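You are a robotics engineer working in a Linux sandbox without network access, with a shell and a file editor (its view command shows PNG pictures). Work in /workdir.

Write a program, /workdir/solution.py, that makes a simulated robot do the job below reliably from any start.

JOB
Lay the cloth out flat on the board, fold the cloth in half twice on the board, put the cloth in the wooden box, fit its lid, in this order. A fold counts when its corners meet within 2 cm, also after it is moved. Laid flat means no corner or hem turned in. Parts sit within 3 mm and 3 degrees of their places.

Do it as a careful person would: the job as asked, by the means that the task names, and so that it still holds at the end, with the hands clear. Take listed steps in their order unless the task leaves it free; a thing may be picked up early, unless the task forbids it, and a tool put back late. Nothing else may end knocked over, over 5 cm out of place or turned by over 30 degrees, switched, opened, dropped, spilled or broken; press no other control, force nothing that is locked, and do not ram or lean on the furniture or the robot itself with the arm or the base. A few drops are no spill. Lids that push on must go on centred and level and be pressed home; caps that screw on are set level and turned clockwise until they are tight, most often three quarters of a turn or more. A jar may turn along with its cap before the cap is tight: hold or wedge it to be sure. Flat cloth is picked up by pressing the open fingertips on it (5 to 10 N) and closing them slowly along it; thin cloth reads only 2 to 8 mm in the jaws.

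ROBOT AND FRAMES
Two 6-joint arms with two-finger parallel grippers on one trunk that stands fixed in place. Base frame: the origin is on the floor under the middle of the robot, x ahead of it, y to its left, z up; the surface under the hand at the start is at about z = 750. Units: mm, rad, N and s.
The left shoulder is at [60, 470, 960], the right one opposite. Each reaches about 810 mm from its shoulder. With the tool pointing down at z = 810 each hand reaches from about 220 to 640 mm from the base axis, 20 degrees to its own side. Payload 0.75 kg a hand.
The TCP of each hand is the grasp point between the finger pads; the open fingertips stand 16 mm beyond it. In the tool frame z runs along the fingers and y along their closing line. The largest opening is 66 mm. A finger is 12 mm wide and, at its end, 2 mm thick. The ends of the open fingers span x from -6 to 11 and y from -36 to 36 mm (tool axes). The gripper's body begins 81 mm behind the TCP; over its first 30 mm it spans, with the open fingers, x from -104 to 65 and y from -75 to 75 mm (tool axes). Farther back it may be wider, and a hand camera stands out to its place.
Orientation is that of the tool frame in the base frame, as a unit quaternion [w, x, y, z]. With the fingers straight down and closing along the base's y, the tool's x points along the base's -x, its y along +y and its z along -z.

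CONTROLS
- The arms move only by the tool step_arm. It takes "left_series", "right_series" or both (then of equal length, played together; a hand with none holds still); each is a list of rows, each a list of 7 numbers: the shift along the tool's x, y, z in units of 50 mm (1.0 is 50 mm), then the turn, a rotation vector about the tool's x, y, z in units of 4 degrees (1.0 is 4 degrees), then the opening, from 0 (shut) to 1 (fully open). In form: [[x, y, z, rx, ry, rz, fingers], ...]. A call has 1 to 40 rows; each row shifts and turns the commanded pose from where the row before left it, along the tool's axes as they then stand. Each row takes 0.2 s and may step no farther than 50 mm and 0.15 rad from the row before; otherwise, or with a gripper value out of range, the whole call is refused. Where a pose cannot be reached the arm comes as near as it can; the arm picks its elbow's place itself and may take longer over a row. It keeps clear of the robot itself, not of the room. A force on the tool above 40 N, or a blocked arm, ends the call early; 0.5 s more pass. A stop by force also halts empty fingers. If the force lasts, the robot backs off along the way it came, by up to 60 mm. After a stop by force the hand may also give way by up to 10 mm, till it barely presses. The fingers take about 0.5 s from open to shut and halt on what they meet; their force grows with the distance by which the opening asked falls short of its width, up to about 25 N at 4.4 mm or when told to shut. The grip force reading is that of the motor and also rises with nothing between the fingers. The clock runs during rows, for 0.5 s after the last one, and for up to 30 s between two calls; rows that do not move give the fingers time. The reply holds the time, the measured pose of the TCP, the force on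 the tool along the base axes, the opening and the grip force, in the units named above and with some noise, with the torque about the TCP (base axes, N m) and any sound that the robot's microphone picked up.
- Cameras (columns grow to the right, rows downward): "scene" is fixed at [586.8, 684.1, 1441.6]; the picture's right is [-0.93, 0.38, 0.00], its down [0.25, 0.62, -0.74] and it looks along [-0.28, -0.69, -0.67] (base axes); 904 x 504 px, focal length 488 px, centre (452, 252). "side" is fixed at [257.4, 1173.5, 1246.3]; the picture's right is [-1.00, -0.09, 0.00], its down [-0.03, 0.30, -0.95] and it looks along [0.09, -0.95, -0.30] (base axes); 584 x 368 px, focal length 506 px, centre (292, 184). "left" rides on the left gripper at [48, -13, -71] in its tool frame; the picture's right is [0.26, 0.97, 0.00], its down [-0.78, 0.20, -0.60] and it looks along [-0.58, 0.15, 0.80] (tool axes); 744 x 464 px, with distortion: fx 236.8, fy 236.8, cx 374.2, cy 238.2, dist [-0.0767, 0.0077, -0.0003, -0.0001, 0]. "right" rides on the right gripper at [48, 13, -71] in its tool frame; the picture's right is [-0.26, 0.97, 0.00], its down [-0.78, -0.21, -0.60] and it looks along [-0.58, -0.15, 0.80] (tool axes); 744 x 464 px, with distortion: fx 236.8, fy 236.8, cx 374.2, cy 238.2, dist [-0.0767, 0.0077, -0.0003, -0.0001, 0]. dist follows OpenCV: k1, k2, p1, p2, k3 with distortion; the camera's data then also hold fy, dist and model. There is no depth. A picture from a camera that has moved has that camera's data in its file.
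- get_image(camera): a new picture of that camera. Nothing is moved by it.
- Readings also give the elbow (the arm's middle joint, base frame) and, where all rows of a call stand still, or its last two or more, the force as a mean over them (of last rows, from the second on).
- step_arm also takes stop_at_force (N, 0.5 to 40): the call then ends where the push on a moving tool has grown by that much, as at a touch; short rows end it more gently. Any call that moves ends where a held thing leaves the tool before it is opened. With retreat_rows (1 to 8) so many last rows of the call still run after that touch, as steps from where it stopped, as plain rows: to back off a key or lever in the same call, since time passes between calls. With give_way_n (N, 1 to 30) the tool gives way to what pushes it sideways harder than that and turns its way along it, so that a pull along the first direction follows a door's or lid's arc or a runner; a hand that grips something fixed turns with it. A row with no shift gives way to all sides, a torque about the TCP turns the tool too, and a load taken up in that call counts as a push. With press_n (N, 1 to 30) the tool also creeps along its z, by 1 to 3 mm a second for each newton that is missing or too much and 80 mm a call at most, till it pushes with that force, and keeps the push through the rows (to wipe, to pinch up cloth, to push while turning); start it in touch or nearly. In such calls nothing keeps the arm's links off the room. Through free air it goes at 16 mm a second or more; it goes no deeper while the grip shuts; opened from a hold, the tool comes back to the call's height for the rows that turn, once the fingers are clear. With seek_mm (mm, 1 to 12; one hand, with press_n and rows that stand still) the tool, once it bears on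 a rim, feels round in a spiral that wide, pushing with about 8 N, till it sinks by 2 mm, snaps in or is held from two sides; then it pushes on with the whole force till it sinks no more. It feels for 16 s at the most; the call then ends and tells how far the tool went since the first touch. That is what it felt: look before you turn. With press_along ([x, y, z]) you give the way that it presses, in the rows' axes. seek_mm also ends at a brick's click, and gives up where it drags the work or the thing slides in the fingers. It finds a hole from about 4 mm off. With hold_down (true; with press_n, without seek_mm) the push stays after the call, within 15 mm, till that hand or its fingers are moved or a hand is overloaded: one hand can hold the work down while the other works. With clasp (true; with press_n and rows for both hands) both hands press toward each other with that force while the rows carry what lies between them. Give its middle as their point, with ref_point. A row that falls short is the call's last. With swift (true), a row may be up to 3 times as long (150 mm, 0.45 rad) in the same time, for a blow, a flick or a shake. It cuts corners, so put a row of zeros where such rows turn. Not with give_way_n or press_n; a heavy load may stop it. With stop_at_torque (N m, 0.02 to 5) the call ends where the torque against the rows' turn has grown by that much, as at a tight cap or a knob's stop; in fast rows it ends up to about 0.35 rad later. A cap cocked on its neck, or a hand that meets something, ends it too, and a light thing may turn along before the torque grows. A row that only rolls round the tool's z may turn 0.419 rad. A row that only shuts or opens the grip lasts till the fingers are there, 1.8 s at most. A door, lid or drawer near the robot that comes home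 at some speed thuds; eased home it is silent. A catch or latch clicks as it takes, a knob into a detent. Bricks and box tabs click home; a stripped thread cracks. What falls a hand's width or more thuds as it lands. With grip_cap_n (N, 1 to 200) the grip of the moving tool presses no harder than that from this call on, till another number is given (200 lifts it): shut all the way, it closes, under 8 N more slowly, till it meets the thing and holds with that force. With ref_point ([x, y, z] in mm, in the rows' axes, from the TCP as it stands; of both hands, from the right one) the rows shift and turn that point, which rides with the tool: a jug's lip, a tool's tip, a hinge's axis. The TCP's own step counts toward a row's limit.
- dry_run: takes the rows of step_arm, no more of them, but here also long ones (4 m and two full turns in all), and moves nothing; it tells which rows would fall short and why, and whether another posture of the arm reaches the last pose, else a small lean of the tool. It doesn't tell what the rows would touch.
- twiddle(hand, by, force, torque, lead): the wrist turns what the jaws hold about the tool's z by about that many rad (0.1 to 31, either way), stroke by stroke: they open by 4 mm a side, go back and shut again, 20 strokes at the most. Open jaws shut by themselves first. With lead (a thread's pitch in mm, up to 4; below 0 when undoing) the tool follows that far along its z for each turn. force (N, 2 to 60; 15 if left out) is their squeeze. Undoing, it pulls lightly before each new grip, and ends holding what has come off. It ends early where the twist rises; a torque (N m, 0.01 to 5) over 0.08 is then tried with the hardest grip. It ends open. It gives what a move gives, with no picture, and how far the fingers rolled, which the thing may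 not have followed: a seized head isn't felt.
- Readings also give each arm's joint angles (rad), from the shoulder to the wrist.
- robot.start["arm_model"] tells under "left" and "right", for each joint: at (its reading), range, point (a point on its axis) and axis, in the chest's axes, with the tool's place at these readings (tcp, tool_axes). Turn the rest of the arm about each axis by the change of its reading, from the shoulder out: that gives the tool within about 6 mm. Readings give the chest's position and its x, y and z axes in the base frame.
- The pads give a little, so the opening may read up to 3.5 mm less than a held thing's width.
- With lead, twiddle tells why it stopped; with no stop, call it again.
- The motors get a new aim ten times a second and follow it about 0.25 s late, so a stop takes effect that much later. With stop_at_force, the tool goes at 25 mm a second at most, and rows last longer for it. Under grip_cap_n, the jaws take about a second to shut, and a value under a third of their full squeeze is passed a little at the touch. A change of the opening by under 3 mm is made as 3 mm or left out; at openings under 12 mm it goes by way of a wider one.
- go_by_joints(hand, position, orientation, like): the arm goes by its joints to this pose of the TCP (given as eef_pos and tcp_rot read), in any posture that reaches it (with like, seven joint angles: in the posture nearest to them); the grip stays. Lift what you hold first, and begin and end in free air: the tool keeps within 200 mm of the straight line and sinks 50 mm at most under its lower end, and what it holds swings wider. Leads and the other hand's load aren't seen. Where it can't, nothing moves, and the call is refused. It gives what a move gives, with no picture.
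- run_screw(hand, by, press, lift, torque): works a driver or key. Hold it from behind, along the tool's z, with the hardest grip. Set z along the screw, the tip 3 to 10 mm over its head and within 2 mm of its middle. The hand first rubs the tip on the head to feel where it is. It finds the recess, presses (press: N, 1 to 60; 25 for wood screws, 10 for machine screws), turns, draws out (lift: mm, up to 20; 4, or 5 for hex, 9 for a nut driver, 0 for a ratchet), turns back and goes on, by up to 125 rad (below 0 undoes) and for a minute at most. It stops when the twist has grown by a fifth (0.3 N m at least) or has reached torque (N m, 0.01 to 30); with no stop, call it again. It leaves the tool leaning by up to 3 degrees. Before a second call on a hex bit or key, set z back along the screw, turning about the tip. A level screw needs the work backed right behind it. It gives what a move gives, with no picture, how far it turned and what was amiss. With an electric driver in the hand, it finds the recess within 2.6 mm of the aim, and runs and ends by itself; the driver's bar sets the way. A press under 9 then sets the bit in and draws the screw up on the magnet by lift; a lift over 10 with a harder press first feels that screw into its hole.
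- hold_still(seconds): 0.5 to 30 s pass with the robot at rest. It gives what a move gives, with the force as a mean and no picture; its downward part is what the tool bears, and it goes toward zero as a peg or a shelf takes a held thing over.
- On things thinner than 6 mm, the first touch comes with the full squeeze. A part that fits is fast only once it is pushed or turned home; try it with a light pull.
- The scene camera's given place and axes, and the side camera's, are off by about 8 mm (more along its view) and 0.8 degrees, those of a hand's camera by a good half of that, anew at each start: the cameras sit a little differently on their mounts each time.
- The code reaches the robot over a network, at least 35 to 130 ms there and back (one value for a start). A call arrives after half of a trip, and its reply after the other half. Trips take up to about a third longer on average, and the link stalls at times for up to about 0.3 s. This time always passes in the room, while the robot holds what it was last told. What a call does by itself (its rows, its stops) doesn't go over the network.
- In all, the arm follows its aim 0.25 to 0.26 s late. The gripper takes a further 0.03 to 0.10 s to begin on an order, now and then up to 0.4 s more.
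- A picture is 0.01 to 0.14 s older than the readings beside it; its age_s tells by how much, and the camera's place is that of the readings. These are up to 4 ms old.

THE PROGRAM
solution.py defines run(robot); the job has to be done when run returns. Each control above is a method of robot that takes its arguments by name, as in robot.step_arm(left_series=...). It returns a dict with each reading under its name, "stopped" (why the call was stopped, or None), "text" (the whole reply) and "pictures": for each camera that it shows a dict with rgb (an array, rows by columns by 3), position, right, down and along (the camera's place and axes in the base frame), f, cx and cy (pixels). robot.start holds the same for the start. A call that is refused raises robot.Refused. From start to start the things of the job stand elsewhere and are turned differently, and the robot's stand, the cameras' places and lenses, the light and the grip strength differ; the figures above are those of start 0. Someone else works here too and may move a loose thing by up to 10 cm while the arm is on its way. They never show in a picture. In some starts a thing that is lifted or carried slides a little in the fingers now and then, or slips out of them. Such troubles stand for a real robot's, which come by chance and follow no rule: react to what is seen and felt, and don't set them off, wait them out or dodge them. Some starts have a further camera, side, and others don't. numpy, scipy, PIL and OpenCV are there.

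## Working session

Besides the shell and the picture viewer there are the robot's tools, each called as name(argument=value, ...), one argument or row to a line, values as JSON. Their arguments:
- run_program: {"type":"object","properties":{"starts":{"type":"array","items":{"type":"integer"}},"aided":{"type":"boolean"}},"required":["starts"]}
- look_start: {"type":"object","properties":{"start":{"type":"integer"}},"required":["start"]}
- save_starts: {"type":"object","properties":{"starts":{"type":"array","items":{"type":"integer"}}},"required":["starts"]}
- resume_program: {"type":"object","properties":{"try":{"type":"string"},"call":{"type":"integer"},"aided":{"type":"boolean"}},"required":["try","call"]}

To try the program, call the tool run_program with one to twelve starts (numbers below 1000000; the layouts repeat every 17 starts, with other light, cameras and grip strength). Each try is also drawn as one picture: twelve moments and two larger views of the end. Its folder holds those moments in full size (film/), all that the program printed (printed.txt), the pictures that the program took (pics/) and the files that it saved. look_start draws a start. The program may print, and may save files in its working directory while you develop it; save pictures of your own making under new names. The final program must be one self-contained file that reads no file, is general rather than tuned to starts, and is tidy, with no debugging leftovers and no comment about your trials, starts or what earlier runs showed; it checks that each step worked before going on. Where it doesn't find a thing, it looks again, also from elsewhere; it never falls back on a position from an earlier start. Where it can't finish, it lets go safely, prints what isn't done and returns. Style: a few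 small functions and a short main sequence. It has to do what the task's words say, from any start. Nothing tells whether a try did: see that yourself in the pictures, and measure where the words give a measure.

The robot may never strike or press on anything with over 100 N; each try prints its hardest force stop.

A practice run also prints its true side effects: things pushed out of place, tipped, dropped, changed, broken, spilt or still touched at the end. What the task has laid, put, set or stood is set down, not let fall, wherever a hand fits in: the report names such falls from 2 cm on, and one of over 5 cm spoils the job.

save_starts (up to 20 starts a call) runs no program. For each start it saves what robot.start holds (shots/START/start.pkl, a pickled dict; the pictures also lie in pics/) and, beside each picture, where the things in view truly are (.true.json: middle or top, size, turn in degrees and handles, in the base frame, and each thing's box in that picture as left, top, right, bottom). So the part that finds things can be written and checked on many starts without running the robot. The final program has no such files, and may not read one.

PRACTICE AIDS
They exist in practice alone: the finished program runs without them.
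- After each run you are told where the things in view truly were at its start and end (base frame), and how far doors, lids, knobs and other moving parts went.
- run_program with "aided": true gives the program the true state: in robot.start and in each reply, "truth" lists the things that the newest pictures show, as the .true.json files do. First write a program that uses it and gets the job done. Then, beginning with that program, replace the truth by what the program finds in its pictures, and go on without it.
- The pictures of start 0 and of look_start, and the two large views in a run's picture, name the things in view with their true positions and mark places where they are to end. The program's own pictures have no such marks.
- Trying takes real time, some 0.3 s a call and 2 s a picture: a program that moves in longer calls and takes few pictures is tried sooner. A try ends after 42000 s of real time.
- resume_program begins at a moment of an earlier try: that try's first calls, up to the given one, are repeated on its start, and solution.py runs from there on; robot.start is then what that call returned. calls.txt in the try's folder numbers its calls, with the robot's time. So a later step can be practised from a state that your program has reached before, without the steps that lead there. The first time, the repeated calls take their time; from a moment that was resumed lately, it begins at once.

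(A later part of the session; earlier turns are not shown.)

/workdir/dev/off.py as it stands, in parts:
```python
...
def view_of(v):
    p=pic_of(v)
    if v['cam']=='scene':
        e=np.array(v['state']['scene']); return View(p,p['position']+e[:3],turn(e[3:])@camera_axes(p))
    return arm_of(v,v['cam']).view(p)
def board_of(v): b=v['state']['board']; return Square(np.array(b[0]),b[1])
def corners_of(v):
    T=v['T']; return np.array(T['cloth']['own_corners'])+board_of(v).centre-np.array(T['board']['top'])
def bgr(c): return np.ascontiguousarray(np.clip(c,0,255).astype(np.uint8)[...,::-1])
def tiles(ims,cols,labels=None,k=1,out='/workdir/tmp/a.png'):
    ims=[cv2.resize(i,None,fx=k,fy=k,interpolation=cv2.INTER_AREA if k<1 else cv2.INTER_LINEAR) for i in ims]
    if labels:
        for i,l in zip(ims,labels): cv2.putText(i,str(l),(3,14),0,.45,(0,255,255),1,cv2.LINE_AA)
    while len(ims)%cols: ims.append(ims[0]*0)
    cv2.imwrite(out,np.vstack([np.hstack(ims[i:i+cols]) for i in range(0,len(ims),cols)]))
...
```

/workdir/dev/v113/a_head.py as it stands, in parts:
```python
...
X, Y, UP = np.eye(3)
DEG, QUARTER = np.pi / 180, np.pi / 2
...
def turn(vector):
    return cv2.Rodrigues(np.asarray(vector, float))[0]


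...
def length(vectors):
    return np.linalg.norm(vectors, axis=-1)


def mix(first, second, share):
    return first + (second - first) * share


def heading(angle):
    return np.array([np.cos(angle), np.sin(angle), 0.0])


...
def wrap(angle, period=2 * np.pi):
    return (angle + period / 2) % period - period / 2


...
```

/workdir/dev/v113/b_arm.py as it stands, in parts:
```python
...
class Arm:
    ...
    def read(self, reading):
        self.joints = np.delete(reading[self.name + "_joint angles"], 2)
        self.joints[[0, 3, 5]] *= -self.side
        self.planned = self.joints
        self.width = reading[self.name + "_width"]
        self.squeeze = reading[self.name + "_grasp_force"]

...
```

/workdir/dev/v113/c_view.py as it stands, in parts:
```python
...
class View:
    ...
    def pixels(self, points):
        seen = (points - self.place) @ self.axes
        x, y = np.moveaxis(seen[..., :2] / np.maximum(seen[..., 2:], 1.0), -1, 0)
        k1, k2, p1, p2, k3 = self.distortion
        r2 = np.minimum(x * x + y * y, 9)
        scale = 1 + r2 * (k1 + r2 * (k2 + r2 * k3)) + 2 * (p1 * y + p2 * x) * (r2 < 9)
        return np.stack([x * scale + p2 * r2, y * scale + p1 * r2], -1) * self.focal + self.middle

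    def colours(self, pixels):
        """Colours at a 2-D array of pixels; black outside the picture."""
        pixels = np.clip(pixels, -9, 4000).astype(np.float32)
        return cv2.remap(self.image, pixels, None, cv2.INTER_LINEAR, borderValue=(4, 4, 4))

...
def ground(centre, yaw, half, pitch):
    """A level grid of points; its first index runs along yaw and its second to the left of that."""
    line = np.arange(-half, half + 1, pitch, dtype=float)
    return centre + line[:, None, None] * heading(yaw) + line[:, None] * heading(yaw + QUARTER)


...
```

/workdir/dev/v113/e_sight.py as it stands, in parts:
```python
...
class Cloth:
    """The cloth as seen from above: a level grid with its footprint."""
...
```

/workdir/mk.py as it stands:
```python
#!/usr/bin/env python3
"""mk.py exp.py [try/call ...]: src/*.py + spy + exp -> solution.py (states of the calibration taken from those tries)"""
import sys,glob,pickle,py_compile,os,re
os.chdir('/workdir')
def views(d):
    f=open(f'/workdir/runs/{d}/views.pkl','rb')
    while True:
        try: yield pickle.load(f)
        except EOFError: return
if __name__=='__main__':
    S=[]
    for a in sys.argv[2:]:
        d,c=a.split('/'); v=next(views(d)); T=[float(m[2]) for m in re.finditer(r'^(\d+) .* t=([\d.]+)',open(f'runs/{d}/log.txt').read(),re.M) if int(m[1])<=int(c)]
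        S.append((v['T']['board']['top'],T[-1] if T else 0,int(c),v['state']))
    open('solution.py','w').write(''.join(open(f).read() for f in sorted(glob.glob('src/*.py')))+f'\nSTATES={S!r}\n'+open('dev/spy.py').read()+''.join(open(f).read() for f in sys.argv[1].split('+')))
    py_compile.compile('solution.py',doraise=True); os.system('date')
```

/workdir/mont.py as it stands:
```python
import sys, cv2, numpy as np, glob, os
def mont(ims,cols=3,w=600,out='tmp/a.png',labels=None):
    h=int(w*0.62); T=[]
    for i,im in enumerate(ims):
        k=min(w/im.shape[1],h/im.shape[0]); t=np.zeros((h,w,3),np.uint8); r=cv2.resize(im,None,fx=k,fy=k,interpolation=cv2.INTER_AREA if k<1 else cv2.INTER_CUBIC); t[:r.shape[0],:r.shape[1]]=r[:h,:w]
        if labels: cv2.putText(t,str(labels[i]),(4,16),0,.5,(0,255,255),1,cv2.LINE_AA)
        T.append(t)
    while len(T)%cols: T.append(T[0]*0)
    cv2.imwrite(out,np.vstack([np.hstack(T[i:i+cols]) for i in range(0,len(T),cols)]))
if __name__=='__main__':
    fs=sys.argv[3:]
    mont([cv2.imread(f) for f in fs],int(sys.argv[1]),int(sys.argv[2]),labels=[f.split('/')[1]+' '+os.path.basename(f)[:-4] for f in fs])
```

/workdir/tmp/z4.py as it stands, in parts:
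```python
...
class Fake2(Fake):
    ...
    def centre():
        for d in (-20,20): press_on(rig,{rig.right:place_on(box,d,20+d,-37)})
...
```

```bash
cd /workdir && cat dev/spy.py && cat dev/e42.py && cat tmp/k7.py tmp/k8.py && cat dev/off.py
```

```text
< truncated lines 90-101 >
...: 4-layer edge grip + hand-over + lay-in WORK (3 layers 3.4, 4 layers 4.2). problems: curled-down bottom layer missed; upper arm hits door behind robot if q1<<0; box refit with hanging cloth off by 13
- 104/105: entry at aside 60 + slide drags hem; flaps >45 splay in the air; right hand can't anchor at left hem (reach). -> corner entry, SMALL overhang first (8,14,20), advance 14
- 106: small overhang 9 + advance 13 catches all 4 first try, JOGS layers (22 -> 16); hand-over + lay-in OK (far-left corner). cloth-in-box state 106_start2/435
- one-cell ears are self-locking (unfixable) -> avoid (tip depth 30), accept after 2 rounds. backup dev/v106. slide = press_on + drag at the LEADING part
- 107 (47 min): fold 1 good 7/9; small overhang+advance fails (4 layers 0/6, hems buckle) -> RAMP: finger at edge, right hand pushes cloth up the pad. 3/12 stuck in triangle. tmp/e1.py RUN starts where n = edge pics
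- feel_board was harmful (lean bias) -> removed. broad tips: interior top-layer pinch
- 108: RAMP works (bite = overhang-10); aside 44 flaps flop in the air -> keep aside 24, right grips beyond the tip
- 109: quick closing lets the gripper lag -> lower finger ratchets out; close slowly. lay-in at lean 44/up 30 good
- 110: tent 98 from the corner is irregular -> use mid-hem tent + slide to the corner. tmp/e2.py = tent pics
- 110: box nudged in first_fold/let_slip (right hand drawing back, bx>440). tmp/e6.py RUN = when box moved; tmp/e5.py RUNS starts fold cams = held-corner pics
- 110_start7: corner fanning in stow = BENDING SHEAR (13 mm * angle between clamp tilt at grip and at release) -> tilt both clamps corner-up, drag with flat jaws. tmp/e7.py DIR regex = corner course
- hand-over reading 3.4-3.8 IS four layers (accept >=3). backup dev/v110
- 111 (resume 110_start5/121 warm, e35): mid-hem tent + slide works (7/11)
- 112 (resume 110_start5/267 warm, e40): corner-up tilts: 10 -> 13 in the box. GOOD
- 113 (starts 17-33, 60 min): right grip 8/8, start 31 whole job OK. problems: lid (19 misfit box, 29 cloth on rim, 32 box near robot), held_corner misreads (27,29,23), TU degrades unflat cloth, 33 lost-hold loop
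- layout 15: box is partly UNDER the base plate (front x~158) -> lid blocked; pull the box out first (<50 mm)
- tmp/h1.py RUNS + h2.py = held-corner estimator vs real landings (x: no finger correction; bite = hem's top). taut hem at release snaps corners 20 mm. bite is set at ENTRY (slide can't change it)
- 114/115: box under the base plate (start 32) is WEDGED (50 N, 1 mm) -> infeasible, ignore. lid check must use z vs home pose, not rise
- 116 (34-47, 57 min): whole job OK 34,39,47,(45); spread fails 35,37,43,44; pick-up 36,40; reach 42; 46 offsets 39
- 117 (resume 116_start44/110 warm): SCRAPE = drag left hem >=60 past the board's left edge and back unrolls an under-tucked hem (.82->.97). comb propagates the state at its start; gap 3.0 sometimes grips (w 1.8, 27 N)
import pickle, time, sys
np.set_printoptions(precision=1, suppress=True, linewidth=220)
class Spy:
    """dev wrapper: logs each call"""
    def __init__(s,robot):
        s.r=robot; s.Refused=robot.Refused; s.start=dict(robot.start); s.T={}; s.n=0; s.t0=time.time(); s.rig=None; s.log=open('log.txt','w'); s.pk=open('views.pkl','wb'); s.t=0; s.marks={}
        s.start['pictures']=dict(s.start.get('pictures',{})); s.note(s.start); s.st=None
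        if STATES and s.start['time_s']>0: _,_,s.n,s.st=min(STATES,key=lambda x:abs(x[1]-s.start['time_s'])+('board' in s.T and 9*length(np.subtract(x[0],s.T['board']['top']))))
        for h in ('left','right'):
            if h not in s.start['pictures']: s.start['pictures'][h]=s.get_image(camera=h)['pictures'][h]
    def note(s,r):
        for t in r.get('truth',[]): s.T[t['name']]=t
    def where(s):
        f=sys._getframe(2); o=[]
        while f and f.f_code.co_name!='run':
            if f.f_code.co_name not in('move','picture','<listcomp>','<dictcomp>','call','main','pack_cloth','fold_twice','close_box'): o.append(f.f_code.co_name)
            f=f.f_back
        return '/'.join(o[::-1])
    def cloth(s):
        t=s.T.get('cloth'); return f"{np.array(t['own_corners']).astype(int).tolist()} open={t['lies_open']} top={t['top_z']}" if t else ''
    def corners(s): return np.array(s.T['cloth']['own_corners'])
    def state(s):
        g=s.rig; return dict(err={a.name:a.error.tolist() for a in (g.left,g.right)},mount={a.name:[m.tolist() for m in a.mount] for a in (g.left,g.right)},scene=g.scene_error.tolist(),board=g.board and [g.board.centre.tolist(),float(g.board.yaw)],arms=[a.name for a in g.arms])
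    def get_image(s,camera):
        r=s.r.get_image(camera=camera); s.n+=1; s.note(r); w=s.where(); print(s.n,'pic',camera,w,file=s.log,flush=True)
        if s.rig and s.rig.board:
            p=dict(r['pictures'][camera]); p['rgb']=cv2.imencode('.jpg',p['rgb'],[1,97,cv2.IMWRITE_JPEG_SAMPLING_FACTOR,cv2.IMWRITE_JPEG_SAMPLING_FACTOR_444])[1]
            pickle.dump(dict(n=s.n,cam=camera,where=w,pic=p,q={a.name:a.joints for a in (s.rig.left,s.rig.right)},w={a.name:a.width for a in (s.rig.left,s.rig.right)},T=dict(s.T),state=s.state()),s.pk); s.pk.flush()
        return r
    def __getattr__(s,name):
        def call(**k):
            r=getattr(s.r,name)(**k); s.n+=1; s.note(r); s.t=r.get('time_s',s.t); o=f"{s.n} {name if name!='step_arm' else ''} {s.where()} t={s.t} {r.get('stopped') or ''}"
            for a in (s.rig.left,s.rig.right):
                if (a.name+'_series' in k or k.get('hand')==a.name) and name!='dry_run':
                    a.read(r); o+=f"\n     {a.name[0]} {a.pose()[0]} e={a.pose()[0]-a.goal.tip} F={r[a.name+'_force']} w={a.width} g={a.squeeze} lean={np.arcsin(-a.pose()[1][2,0])/DEG:.0f} tilt={np.arcsin(a.pose()[1][2,1])/DEG:.1f} face={wrap(bearing(a.pose()[1][:,1])-QUARTER)/DEG:.0f}"
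            x=[l for l in r.get('text','').split('\n') if l.strip() and not l.startswith(('left_','right_','time_s','chest','truth','stopped','left joints','right joints','stops so'))]
            if x: o+='\n     TEXT '+' | '.join(x)[:300]
            d=s.gap()
            if d<45: o+=f'\n     NEAR {d:.0f}'
            c=s.cloth()
            if c!=s.marks.get('c'): o+='\n     cloth '+c; s.marks['c']=c
            for x in r:
                if 'sound' in x or 'heard' in x: o+=f'\n     {x} {r[x]}'
            print(o,file=s.log,flush=True); return r
        return call
    def gap(s):
        P=[]
        for a in (s.rig.left,s.rig.right):
            t,R=a.pose(); w=t-R[:,2]*HAND; e=a.shoulder+turn(UP*a.joints[0])@turn(Y*a.joints[1])@UPPER_ARM
            P.append(np.vstack([t+Arm.BODY@R.T,np.linspace(t,w,6),np.linspace(w,e,8)]))
        return length(P[0][:,None]-P[1]).min()
    def nearest(s,p):
        c=s.corners()+s.rig.board.centre-s.T['board']['top']; return (p-c[length(c-p).argmin()]).round()
    def in_hand(s,a):
        c=s.corners()+s.rig.board.centre-s.T['board']['top']; t,R=a.pose(); return ((c[length(c-t)<120]-t)@R).astype(int).tolist()
    def offsets(s):
        c=s.corners(); return 'OFF '+str(sorted(int(length(a-b)) for a,b in combinations(c,2) if length(a-b)<150))
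    def both(s,tag,only=None):
        A=only or [a for a in s.rig.arms if a.pose()[0][1]<500]
        for a in A: s.rig.look(a)
        if only: return s.say(*tag)
        s.rig.scene(); s.say(tag,[(a.width,a.pose()[0].round()) for a in A])
    def inspect(s,cloth):
        rig=s.rig; mid,yaw,size=cloth.frame(rig.board.yaw); C=cloth.outer_corners(rig.board.yaw)
        def over(arm,p,face,H=230):
            rot=pointing(face,-4*DEG); return arm.step_to(p+UP*H-rot@arm.mount[0],rot,1.0)
        def shots(P):
            rig.park([a for a in rig.arms if a not in P]); rig.move({a:[p,Step()] for a,p in P.items()}); [rig.look(a) for a in P]
        with suppress(Trouble):
            if size.min()>250:
                for l,r in ((0,3),(1,2)): shots({rig.left:over(rig.left,C[l],yaw-QUARTER),rig.right:over(rig.right,C[r],yaw+QUARTER)})
            elif size[1]>250: shots({rig.left:over(rig.left,C[1],yaw-QUARTER),rig.right:over(rig.right,C[2],yaw+QUARTER)})
            elif size[0]>250:
                for k in (2,3): shots({rig.right:over(rig.right,C[k],yaw+QUARTER)})
            else:
                shots({rig.right:rig.right.step_to(C[3]-heading(yaw+1.3)*25+UP*35,pointing(yaw+1.3,40*DEG),1.0)})
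    def say(s,*a):
        print(f'#{s.n} t={s.t} real={time.time()-s.t0:.0f}',*a,s.cloth(),flush=True); print('##',*a,file=s.log,flush=True)
def attach(spy,rig):
    spy.rig=rig; globals()["SAY"]=spy.say
    STATE=spy.st
    if STATE:
        for a in (rig.left,rig.right):
            a.error=np.array(STATE['err'][a.name]); a.mount=tuple(np.array(m) for m in STATE['mount'][a.name]); a.goal=Step(*a.pose()); a.opening=0.0 if a.squeeze>2 else min(1.,a.width/66)
        rig.scene_error=np.array(STATE['scene']); rig.board=Square(np.array(STATE['board'][0]),STATE['board'][1]); rig.arms=[a for a in rig.arms if a.name in STATE['arms']]
    return rig
def run(robot):
    spy=Spy(robot); rig=attach(spy,Rig(spy))
    try:
        cloth=find_cloth(rig,work_place(rig)); lies_flat(cloth)
        def slide(rig,cloth,y):
            start=Square(*cloth.frame()[:2]); now=within(rig.board,start.centre)[1]; arm=rig.left if y>now else rig.right
            press_on(rig,{arm:place_on(start,0,arm.side*70)}); drag(rig,{arm:heading(rig.board.yaw+QUARTER)*(y-now)})
        for y in (-70,160,0):
            cloth=attempt(rig,slide,cloth,y)
    except Exception: import traceback; spy.say(traceback.format_exc()[-700:])
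    print(' '*3000)
exec(open('/workdir/dev/off.py').read())
V=list(all_views('11[0-9]',lambda v:any(k in v['where'] for k in ('overhang','close_ups','settle','_fold/look')) and 'check_fold/find' not in v['where']))
pickle.dump(V,open('tmp/set.pkl','wb')); print(len(V))
exec(open('/workdir/dev/off.py').read())
V=[v for v in pickle.load(open('tmp/set.pkl','rb')) if v['where'].endswith('_fold/look')]
def est(v,thr,op):
    arm=arm_of(v,'left' if v['cam']=='right' else 'right'); view=view_of(v); tip,rot=arm.pose()
    plane = ground(np.zeros(3), 0, 70, 1)[..., (1, 2, 0)]
    colours = view.colours(view.pixels(tip + plane @ rot.T)); red = colours[..., 0]
    pale = Cloth.pale(view, colours, board_of(v)) & (red > thr * np.median(red[80:110, 50:90]))
    pale = largest_part(ndimage.binary_fill_holes(ndimage.binary_opening(pale, np.ones(op))))
    cells, hidden = plane[pale], ndimage.binary_closing(pale, np.ones((1, 31))) & ~pale
    hem, finger = cells[cells[:, 0] > -24, 2].min(), plane[hidden & (length(plane - 4 * X) < 16), 2]
    bite = max(np.clip(finger.max() - 2, -6, 6) - hem, 4) if len(finger) > 15 else max(-hem, 4)
    aside = cells[cells[:, 2] < max(hem + 8, 0), 0].max() + bite / 5 - 6
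    c=corners_of(v); im=bgr(colours); im[pale&~ndimage.binary_erosion(pale)]=(0,255,0)
    return (round(aside),round(bite)),((c[length(c-tip)<120]-tip)@rot).astype(int).tolist(),im
ims=[];L=[]
for v in V:
    R=[est(v,*a) for a in ((.55,(3,3)),(.55,(5,5)),(.65,(3,3)),(.65,(5,5)))]
    if np.ptp([r[0] for r in R],axis=0).max()>3: print(v['d'],v['n'],v['cam'],[r[0] for r in R],R[0][1]); ims+=[R[0][2],R[3][2]]; L+=[v['d'][-2:]+' '+str(v['n'])]*2
print(len(V)); tiles(ims,8,L,1.5)
"""offline helpers: load src + rebuild views"""
import sys,glob,pickle; sys.path.insert(0,'/workdir')
import mk
from mont import mont
exec(''.join(open(f).read() for f in sorted(glob.glob('/workdir/src/*.py'))))
np.set_printoptions(precision=1,suppress=True,linewidth=200)
def arm_of(v,name):
    a=Arm.__new__(Arm); a.name=name; a.side=1 if name=='left' else -1; a.shoulder=np.array([60.,470*a.side,960]); s=v['state']
    a.error=np.array(s['err'][name]); a.mount=tuple(np.array(m) for m in s['mount'][name]); a.joints=v['q'][name]; a.width=v['w'][name]; return a
def pic_of(v):
    p=dict(v['pic']); p['rgb']=cv2.imdecode(p['rgb'],1); return developed(p)
def view_of(v):
    p=pic_of(v)
    if v['cam']=='scene':
        e=np.array(v['state']['scene']); return View(p,p['position']+e[:3],turn(e[3:])@camera_axes(p))
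    return arm_of(v,v['cam']).view(p)
def board_of(v): b=v['state']['board']; return Square(np.array(b[0]),b[1])
def corners_of(v):
    T=v['T']; return np.array(T['cloth']['own_corners'])+board_of(v).centre-np.array(T['board']['top'])
def bgr(c): return np.ascontiguousarray(np.clip(c,0,255).astype(np.uint8)[...,::-1])
def tiles(ims,cols,labels=None,k=1,out='/workdir/tmp/a.png'):
    ims=[cv2.resize(i,None,fx=k,fy=k,interpolation=cv2.INTER_AREA if k<1 else cv2.INTER_LINEAR) for i in ims]
    if labels:
        for i,l in zip(ims,labels): cv2.putText(i,str(l),(3,14),0,.45,(0,255,255),1,cv2.LINE_AA)
    while len(ims)%cols: ims.append(ims[0]*0)
    cv2.imwrite(out,np.vstack([np.hstack(ims[i:i+cols]) for i in range(0,len(ims),cols)]))
def top(v,half=190,pitch=.8,cen=None,mark=True):
    V=view_of(v); c=corners_of(v); B=board_of(v)
    if cen is None: cen=np.array(v['T']['cloth']['centre'])+B.centre-v['T']['board']['top']; cen[2]=B.centre[2]+2
    im=bgr(V.colours(V.pixels(ground(cen,0,half,pitch))))
    for i,p in enumerate(c):
        q=((p-cen)[:2]+half)/pitch
        if mark: cv2.circle(im,(int(q[1]),int(q[0])),2,(255,0,0),-1); cv2.putText(im,str(i),(int(q[1])+3,int(q[0])-3),0,.4,(0,200,0),1)
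    return im
def show(C,v,half=220,p=1.2):
    B=board_of(v); cen=C.cells.mean(0); im=top(v,half,p,cen); f=lambda x:tuple(int(k) for k in (((x-cen)[:2]+half)/p)[::-1])
    for x in C.points[C.mask&~ndimage.binary_erosion(C.mask)]: cv2.circle(im,f(x),0,(0,255,0),-1)
    for c in C.tips()[:7]: cv2.line(im,f(c.place),f(c.place+heading(c.inward)*25),(0,0,255),1); cv2.putText(im,f'{c.chance:.2f}'[1:],f(c.place+heading(c.inward)*25),0,.45,(0,0,0),2)
    return im
def surveys(d):
    V=[v for v in mk.views(d) if v['where'].endswith('survey/look')]
    return list(zip(V[0::2],V[1::2]))
def cloth_of(P): return Cloth([view_of(v) for v in P],np.array(P[0]['T']['cloth']['centre']),board_of(P[0]))

def raw_views(d,want=lambda v:True):
    """like mk.views, with the exact pictures"""
    import re
    N=[int(m[1]) for m in re.finditer(r'^(\d+) pic ',open(f'/workdir/runs/{d}/log.txt').read(),re.M)]
    F=sorted(glob.glob(f'/workdir/runs/{d}/pics/*.png'),key=lambda f:int(f.split('/')[-1].split('_')[0]))[-len(N):]; F=dict(zip(N,F))
    for v in mk.views(d):
        if want(v):
            if F.get(v['n'],'').endswith(v['cam']+'.png'): v['pic']['rgb']=cv2.imencode('.png',cv2.imread(F[v['n']])[...,::-1])[1]
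            v['d']=d; yield v
def all_views(runs,want):
    for d in sorted(glob.glob(f'/workdir/runs/{runs}_start*')): yield from raw_views(d.split('/')[-1],want)
```

```bash
cd /workdir && cat tmp/k6.py; cat > tmp/m1.py <<'E'
exec(open('/workdir/dev/off.py').read())
V=[v for v in pickle.load(open('tmp/set.pkl','rb')) if 'close_ups' in v['where']]
ims=[];L=[]
for v in V:
    view=view_of(v); c=corners_of(v); B=board_of(v)
    p=view.place.copy(); p[2]=B.centre[2]
    near=c[length((c-p)[:,:2])<110]
    if not len(near): continue
    cen=near.mean(0); cen[2]=B.centre[2]+5
    pts=ground(cen,B.yaw+np.pi,60,.6); im=bgr(view.colours(view.pixels(pts)))
    for q in near:
        q2=view.place+(q-view.place)*(cen[2]-view.place[2])/(q[2]-view.place[2])
        u=(((q2-cen)@turn(UP*(B.yaw+np.pi)))[:2]+60)/.6
        cv2.circle(im,(int(u[1]),int(u[0])),2,(255,0,0),-1)
    ims.append(im); L.append(f"{v['d'][-2:]} {v['cam'][0]} {len(near)} {max([int(length(a-b)) for a,b in combinations(near,2)] or [0])} z{int((near[:,2]-B.centre[2]).max())}")
print(len(ims)); tiles(ims,7,L,1.2)
E
python tmp/m1.py
```

```text
"""k6.py RUN: rectified close-ups with true corners"""
exec(open('/workdir/dev/off.py').read()); import re
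ims=[];L=[]
for d in sorted(glob.glob(f'runs/{sys.argv[1]}_start*')):
    for v in mk.views(d[5:]):
        if 'close_ups' in v['where']:
            V=view_of(v); B=board_of(v); c=corners_of(v); m=length((c-V.place)[:,:2])<120; cen=c[m].mean(0); cen[2]=B.centre[2]+5
            cen=cen+turn(UP*B.yaw)@np.array([-45,-45*(1 if v['cam']=='left' else -1),0]); S=Square(cen,B.yaw)
            im=bgr(V.colours(V.pixels(ground(cen,B.yaw,90,.7))))
            for p in within(S,c[m]): cv2.circle(im,(int((p[1]+90)/.7),int((p[0]+90)/.7)),2,(255,0,0),-1)
            ims.append(np.ascontiguousarray(im[::-1,::-1])); L.append(f"{d[-2:]} {v['n']} z{(c[m][:,2]-B.centre[2]).astype(int).tolist()}")
tiles(ims,7,L)
23
```

View /workdir/tmp/a.png

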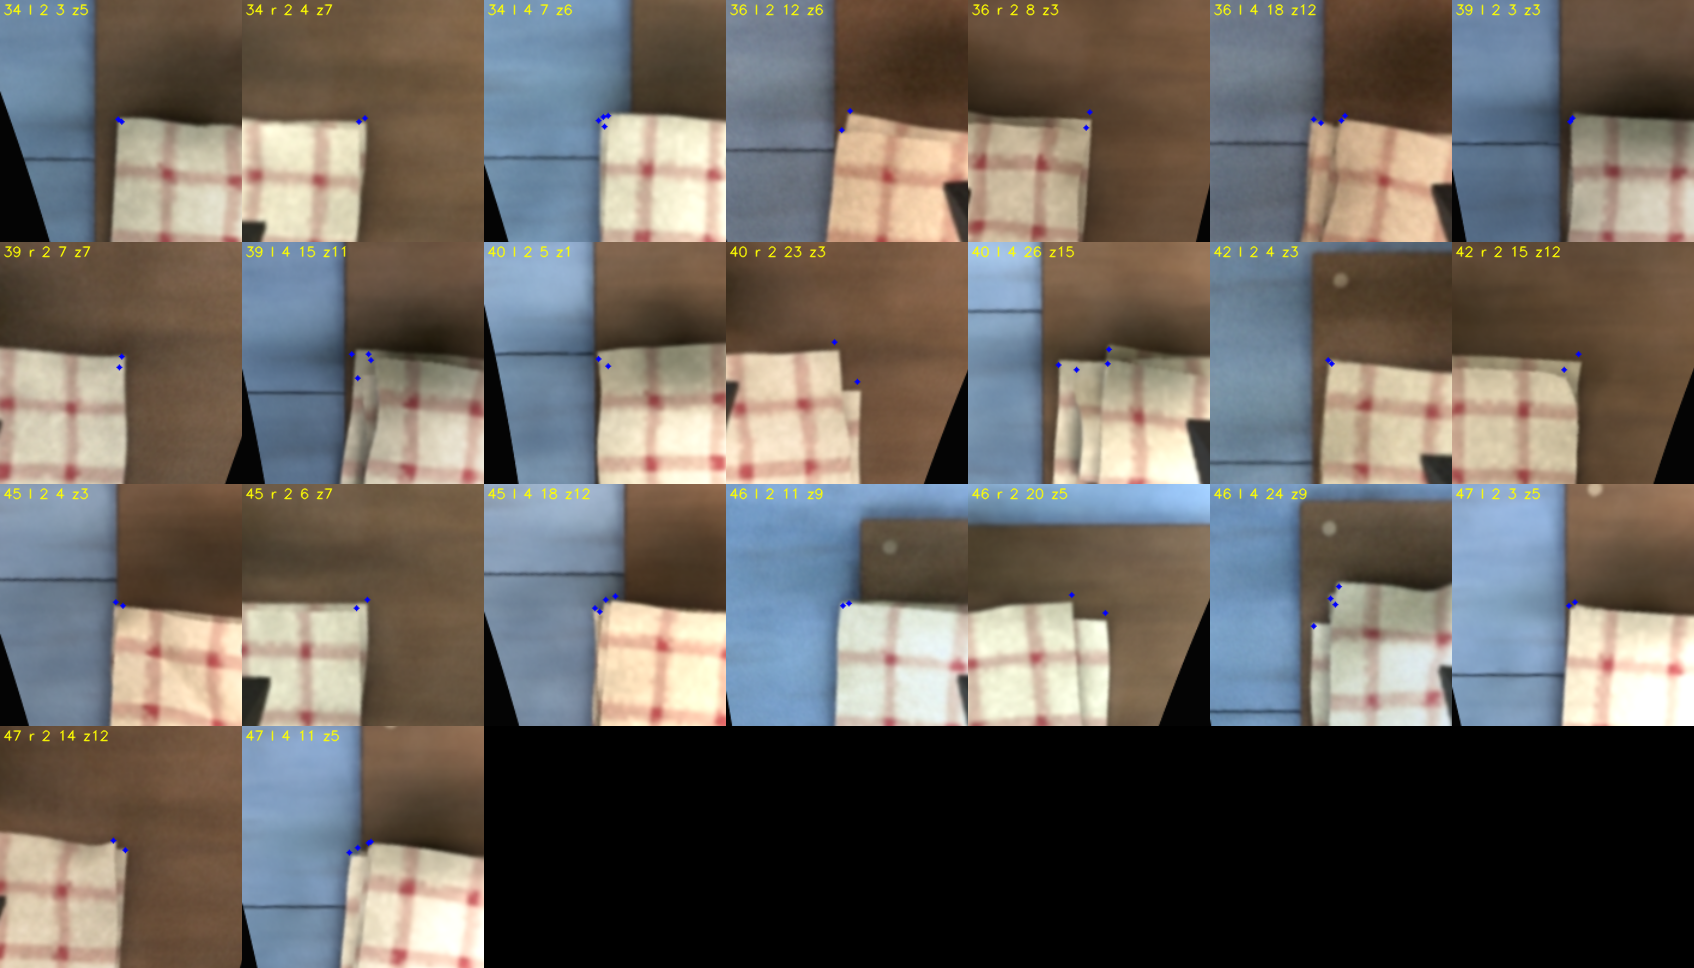

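```bash
cd /workdir && ls runs/116_start34 && cat tmp/e7.py; cat > tmp/m2.py <<'E'
"""m2.py RUNS: corner offsets by layer (bottom FR, NR, NL, top FL) at each check"""
exec(open('/workdir/dev/off.py').read()); import re
for d in sorted(glob.glob(f'runs/{sys.argv[1]}_start*')):
    order=None; out=[]; last=None
    L=open(d+'/printed.txt').read().split('\n')
    flat=None
    for l in L:
        m=re.search(r'(\[\[[-\d, \[\]]+\]\]) open=',l)
        if not m: continue
        c=np.array(eval(m[1][m[1].rfind('[['):]),float)
        if ' flat? ' in l or 'DO slide' in l: flat=c
        if ' tent ' in l and flat is not None:
            k=flat-flat.mean(0); order=[int((k[:,:2]@w).argmax()) for w in ((1,-1),(-1,-1),(-1,1),(1,1))]; out.append('\n   ')
        if order and (' check ' in l or 'in box' in l):
            c=c[order]; f=lambda v:'(%d %d %d)'%tuple(v)
            tag='F1' if 'check 157.5 315' in l else 'TU' if 'check 315' in l else 'F2' if 'check' in l else 'BOX'
            if tag in('F1','TU'): out.append(f'{tag} r{f(c[1]-c[0])} l{f(c[2]-c[3])}')
            else: out.append(f'{tag} '+''.join(f(x-c[0]) for x in c[1:])+f'={max(length(a-b) for a,b in combinations(c,2)):.0f}')
    if len(out)>1: print(d[5:],*out[1:])
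E
python tmp/m2.py '11[36]'
```

```text
calls.txt
film
film.png
log.txt
pics
printed.txt
solution.py
views.pkl
"""e7.py DIR regex: corner offsets (from their mean, lowest index first) through the log"""
import sys,re,numpy as np,itertools
np.set_printoptions(precision=0,suppress=True,linewidth=200)
h=''
for l in open(f'/workdir/runs/{sys.argv[1]}/log.txt'):
    if l[0].isdigit(): h=l.strip()
    if l.startswith('     cloth') and re.search(sys.argv[2],h):
        c=np.array(eval(l[11:l.index(']]')+2]),float); m=c.mean(0)
        print(h.split(' t=')[0][-42:],m.astype(int).tolist(),(c-m).round().astype(int).tolist(),int(max(np.linalg.norm(a-b) for a,b in itertools.combinations(c,2))))
113_start18 F1 r(18 5 9) l(1 -8 0) TU r(-4 23 11) l(4 4 0) F2 (6 24 -1)(4 26 11)(6 14 5)=29 BOX (2 21 1)(0 16 13)(-5 8 7)=21
113_start19 F1 r(9 2 1) l(-2 2 2) TU r(-4 11 -1) l(-2 -4 2) F2 (-5 7 1)(-4 6 2)(-5 7 12)=15 BOX (-4 6 1)(-6 6 3)(-14 5 12)=19
113_start23 F1 r(14 -4 -3) l(-2 -3 10) TU r(-3 20 -4) l(5 -5 11) F2 (-4 22 -6)(-9 25 -6)(-9 26 1)=28
113_start25 F1 r(7 1 6) l(-7 -2 1) TU r(-2 9 7) l(3 -8 1)
113_start27 F1 r(-17 -18 8) l(19 -15 -3) TU r(19 -18 7) l(13 17 -4) F2 (19 -16 1)(1 8 2)(15 -8 2)=30 BOX (1 -11 16)(-11 15 0)(-10 10 3)=33
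113_start29 F1 r(2 -3 3) l(2 -1 9) TU r(1 2 2) l(2 2 5) F2 (1 2 4)(-26 8 2)(-18 5 6)=28 BOX (-1 4 8)(-18 24 -1)(-13 19 5)=30
113_start31 F1 r(0 1 11) l(-3 1 7) TU r(-5 1 10) l(0 -3 5) F2 (-3 1 2)(-3 6 3)(0 5 5)=7 BOX (0 -2 5)(1 -1 7)(-1 -1 10)=10
113_start32 F1 r(-5 -2 2) l(1 -4 3) TU r(0 -4 1) l(4 -1 2) F2 (2 -4 1)(0 4 2)(4 0 3)=8 BOX (0 -6 2)(-1 -3 3)(-6 -1 5)=8
116_start34 F1 r(-2 3 2) l(1 2 2) TU r(-5 -1 1) l(-3 -1 1) F2 (-5 0 2)(-2 3 6)(0 -2 7)=7 BOX (-2 -3 1)(-7 -8 5)(-10 -10 7)=16 BOX (-2 -4 1)(-7 -9 5)(-10 -12 7)=17
116_start36 F1 r(-8 2 2) l(-10 5 5) TU r(-2 -5 2) l(-1 -11 6) F2 (-2 -4 4)(-1 -14 3)(1 -15 11)=19
116_start39 F1 r(5 -1 6) l(-2 1 2) TU r(-1 7 5) l(0 -2 3) F2 (-1 9 4)(-13 5 6)(-4 0 10)=15 BOX (-4 5 4)(-11 -8 7)(-12 -8 9)=17 BOX (-4 5 4)(-10 -9 7)(-11 -10 10)=18
116_start40 F1 r(19 13 3) l(3 5 1) TU r(-11 22 2) l(-6 2 1) F2 (-10 25 1)(-12 16 3)(-8 3 15)=27
116_start42 F1 r(-9 5 12) l(-2 -2 3) TU r(-6 -7 12) l(2 -1 3)
116_start45 F1 r(-4 5 1) l(-2 -3 2) TU r(-4 -3 1) l(0 0 2) F2 (-2 -2 3)(4 -5 9)(5 -9 15)=18 BOX (-11 -1 3)(-6 -10 12)(-7 -14 14)=21
116_start46 F1 r(8 18 -4) l(-2 4 11) TU r(-12 11 -5) l(-4 -3 8) F2 (-12 10 0)(3 3 1)(9 0 8)=25 BOX (-15 9 -2)(21 -6 -2)(-2 6 11)=39
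116_start47 F1 r(4 6 12) l(-2 3 1) TU r(-5 5 9) l(-2 -4 0) F2 (-3 4 4)(2 -5 4)(3 -6 5)=12 BOX (-1 0 4)(-2 -8 5)(-3 -10 7)=13
```

```bash
cd /workdir && cat > tmp/m3.py <<'E'
exec(open('/workdir/dev/off.py').read())
V=[v for v in pickle.load(open('tmp/set.pkl','rb')) if sys.argv[1] in v['where']]
def corner_gap(view, board, place, first, second):
    cloth = Cloth([view], place, board, 70)
    colours = view.colours(view.pixels(cloth.points + UP * 3))
    near = cloth.cells[length(cloth.cells - place) < 45]
    tips = [near[(near @ mix(first, second, share)).argmax()] for share in (.25, .75)]
    outer = sum(way * max(tips @ way) for way in (first, second, UP))
    inside = (outer - cloth.points) @ np.transpose([first, second])
    red = ndimage.gaussian_filter(np.log(colours[..., 0] / colours[..., 1]), 1)
    red *= (abs(inside - 34) < 17).all(-1) & ndimage.binary_erosion(cloth.mask, iterations=5)
    dot = cloth.points.reshape(-1, 3)[red.argmax()]
    return [*tips, dot + 25 * (first + second)],dot
ims=[];L=[]
for v in V:
    view=view_of(v); c=corners_of(v); B=board_of(v)
    p=view.place.copy(); p[2]=B.centre[2]
    near=c[length((c-p)[:,:2])<110] if 'close' in v['where'] else c
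    if not len(near): continue
    cen=near.mean(0); cen[2]=B.centre[2]+2
    yaw=B.yaw if 'close' in v['where'] else wrap(v['T']['box']['turn_deg']*DEG,QUARTER) if 0 else B.yaw
    a,b=heading(yaw),heading(yaw+QUARTER)*(1 if v['cam']=='left' or 'settle' in v['where'] else -1)
    R,dot=corner_gap(view,B,cen,a,b)
    pts=ground(cen,B.yaw+np.pi,60,.6); im=bgr(view.colours(view.pixels(pts)))
    def mark(q,col):
        q2=view.place+(q-view.place)*(cen[2]-view.place[2])/(q[2]-view.place[2])
        u=(((q2-cen)@turn(UP*(B.yaw+np.pi)))[:2]+60)/.6
        cv2.circle(im,(int(u[1]),int(u[0])),2,col,-1)
    for q in near: mark(q,(255,0,0))
    for q in [*R,dot]: mark(q,(0,200,0))
    f=lambda P:max([int(length(a-b)) for a,b in combinations(P,2)] or [0])
    ims.append(im); L.append(f"{v['d'][-2:]} {len(near)} t{f(near)}/{f(near[:,:2])} e{f(R)}")
print(len(ims)); tiles(ims,8,L,1.0)
E
python tmp/m3.py close_ups; cp tmp/a.png tmp/b.png; python tmp/m3.py settle
```

```text
23
21
```

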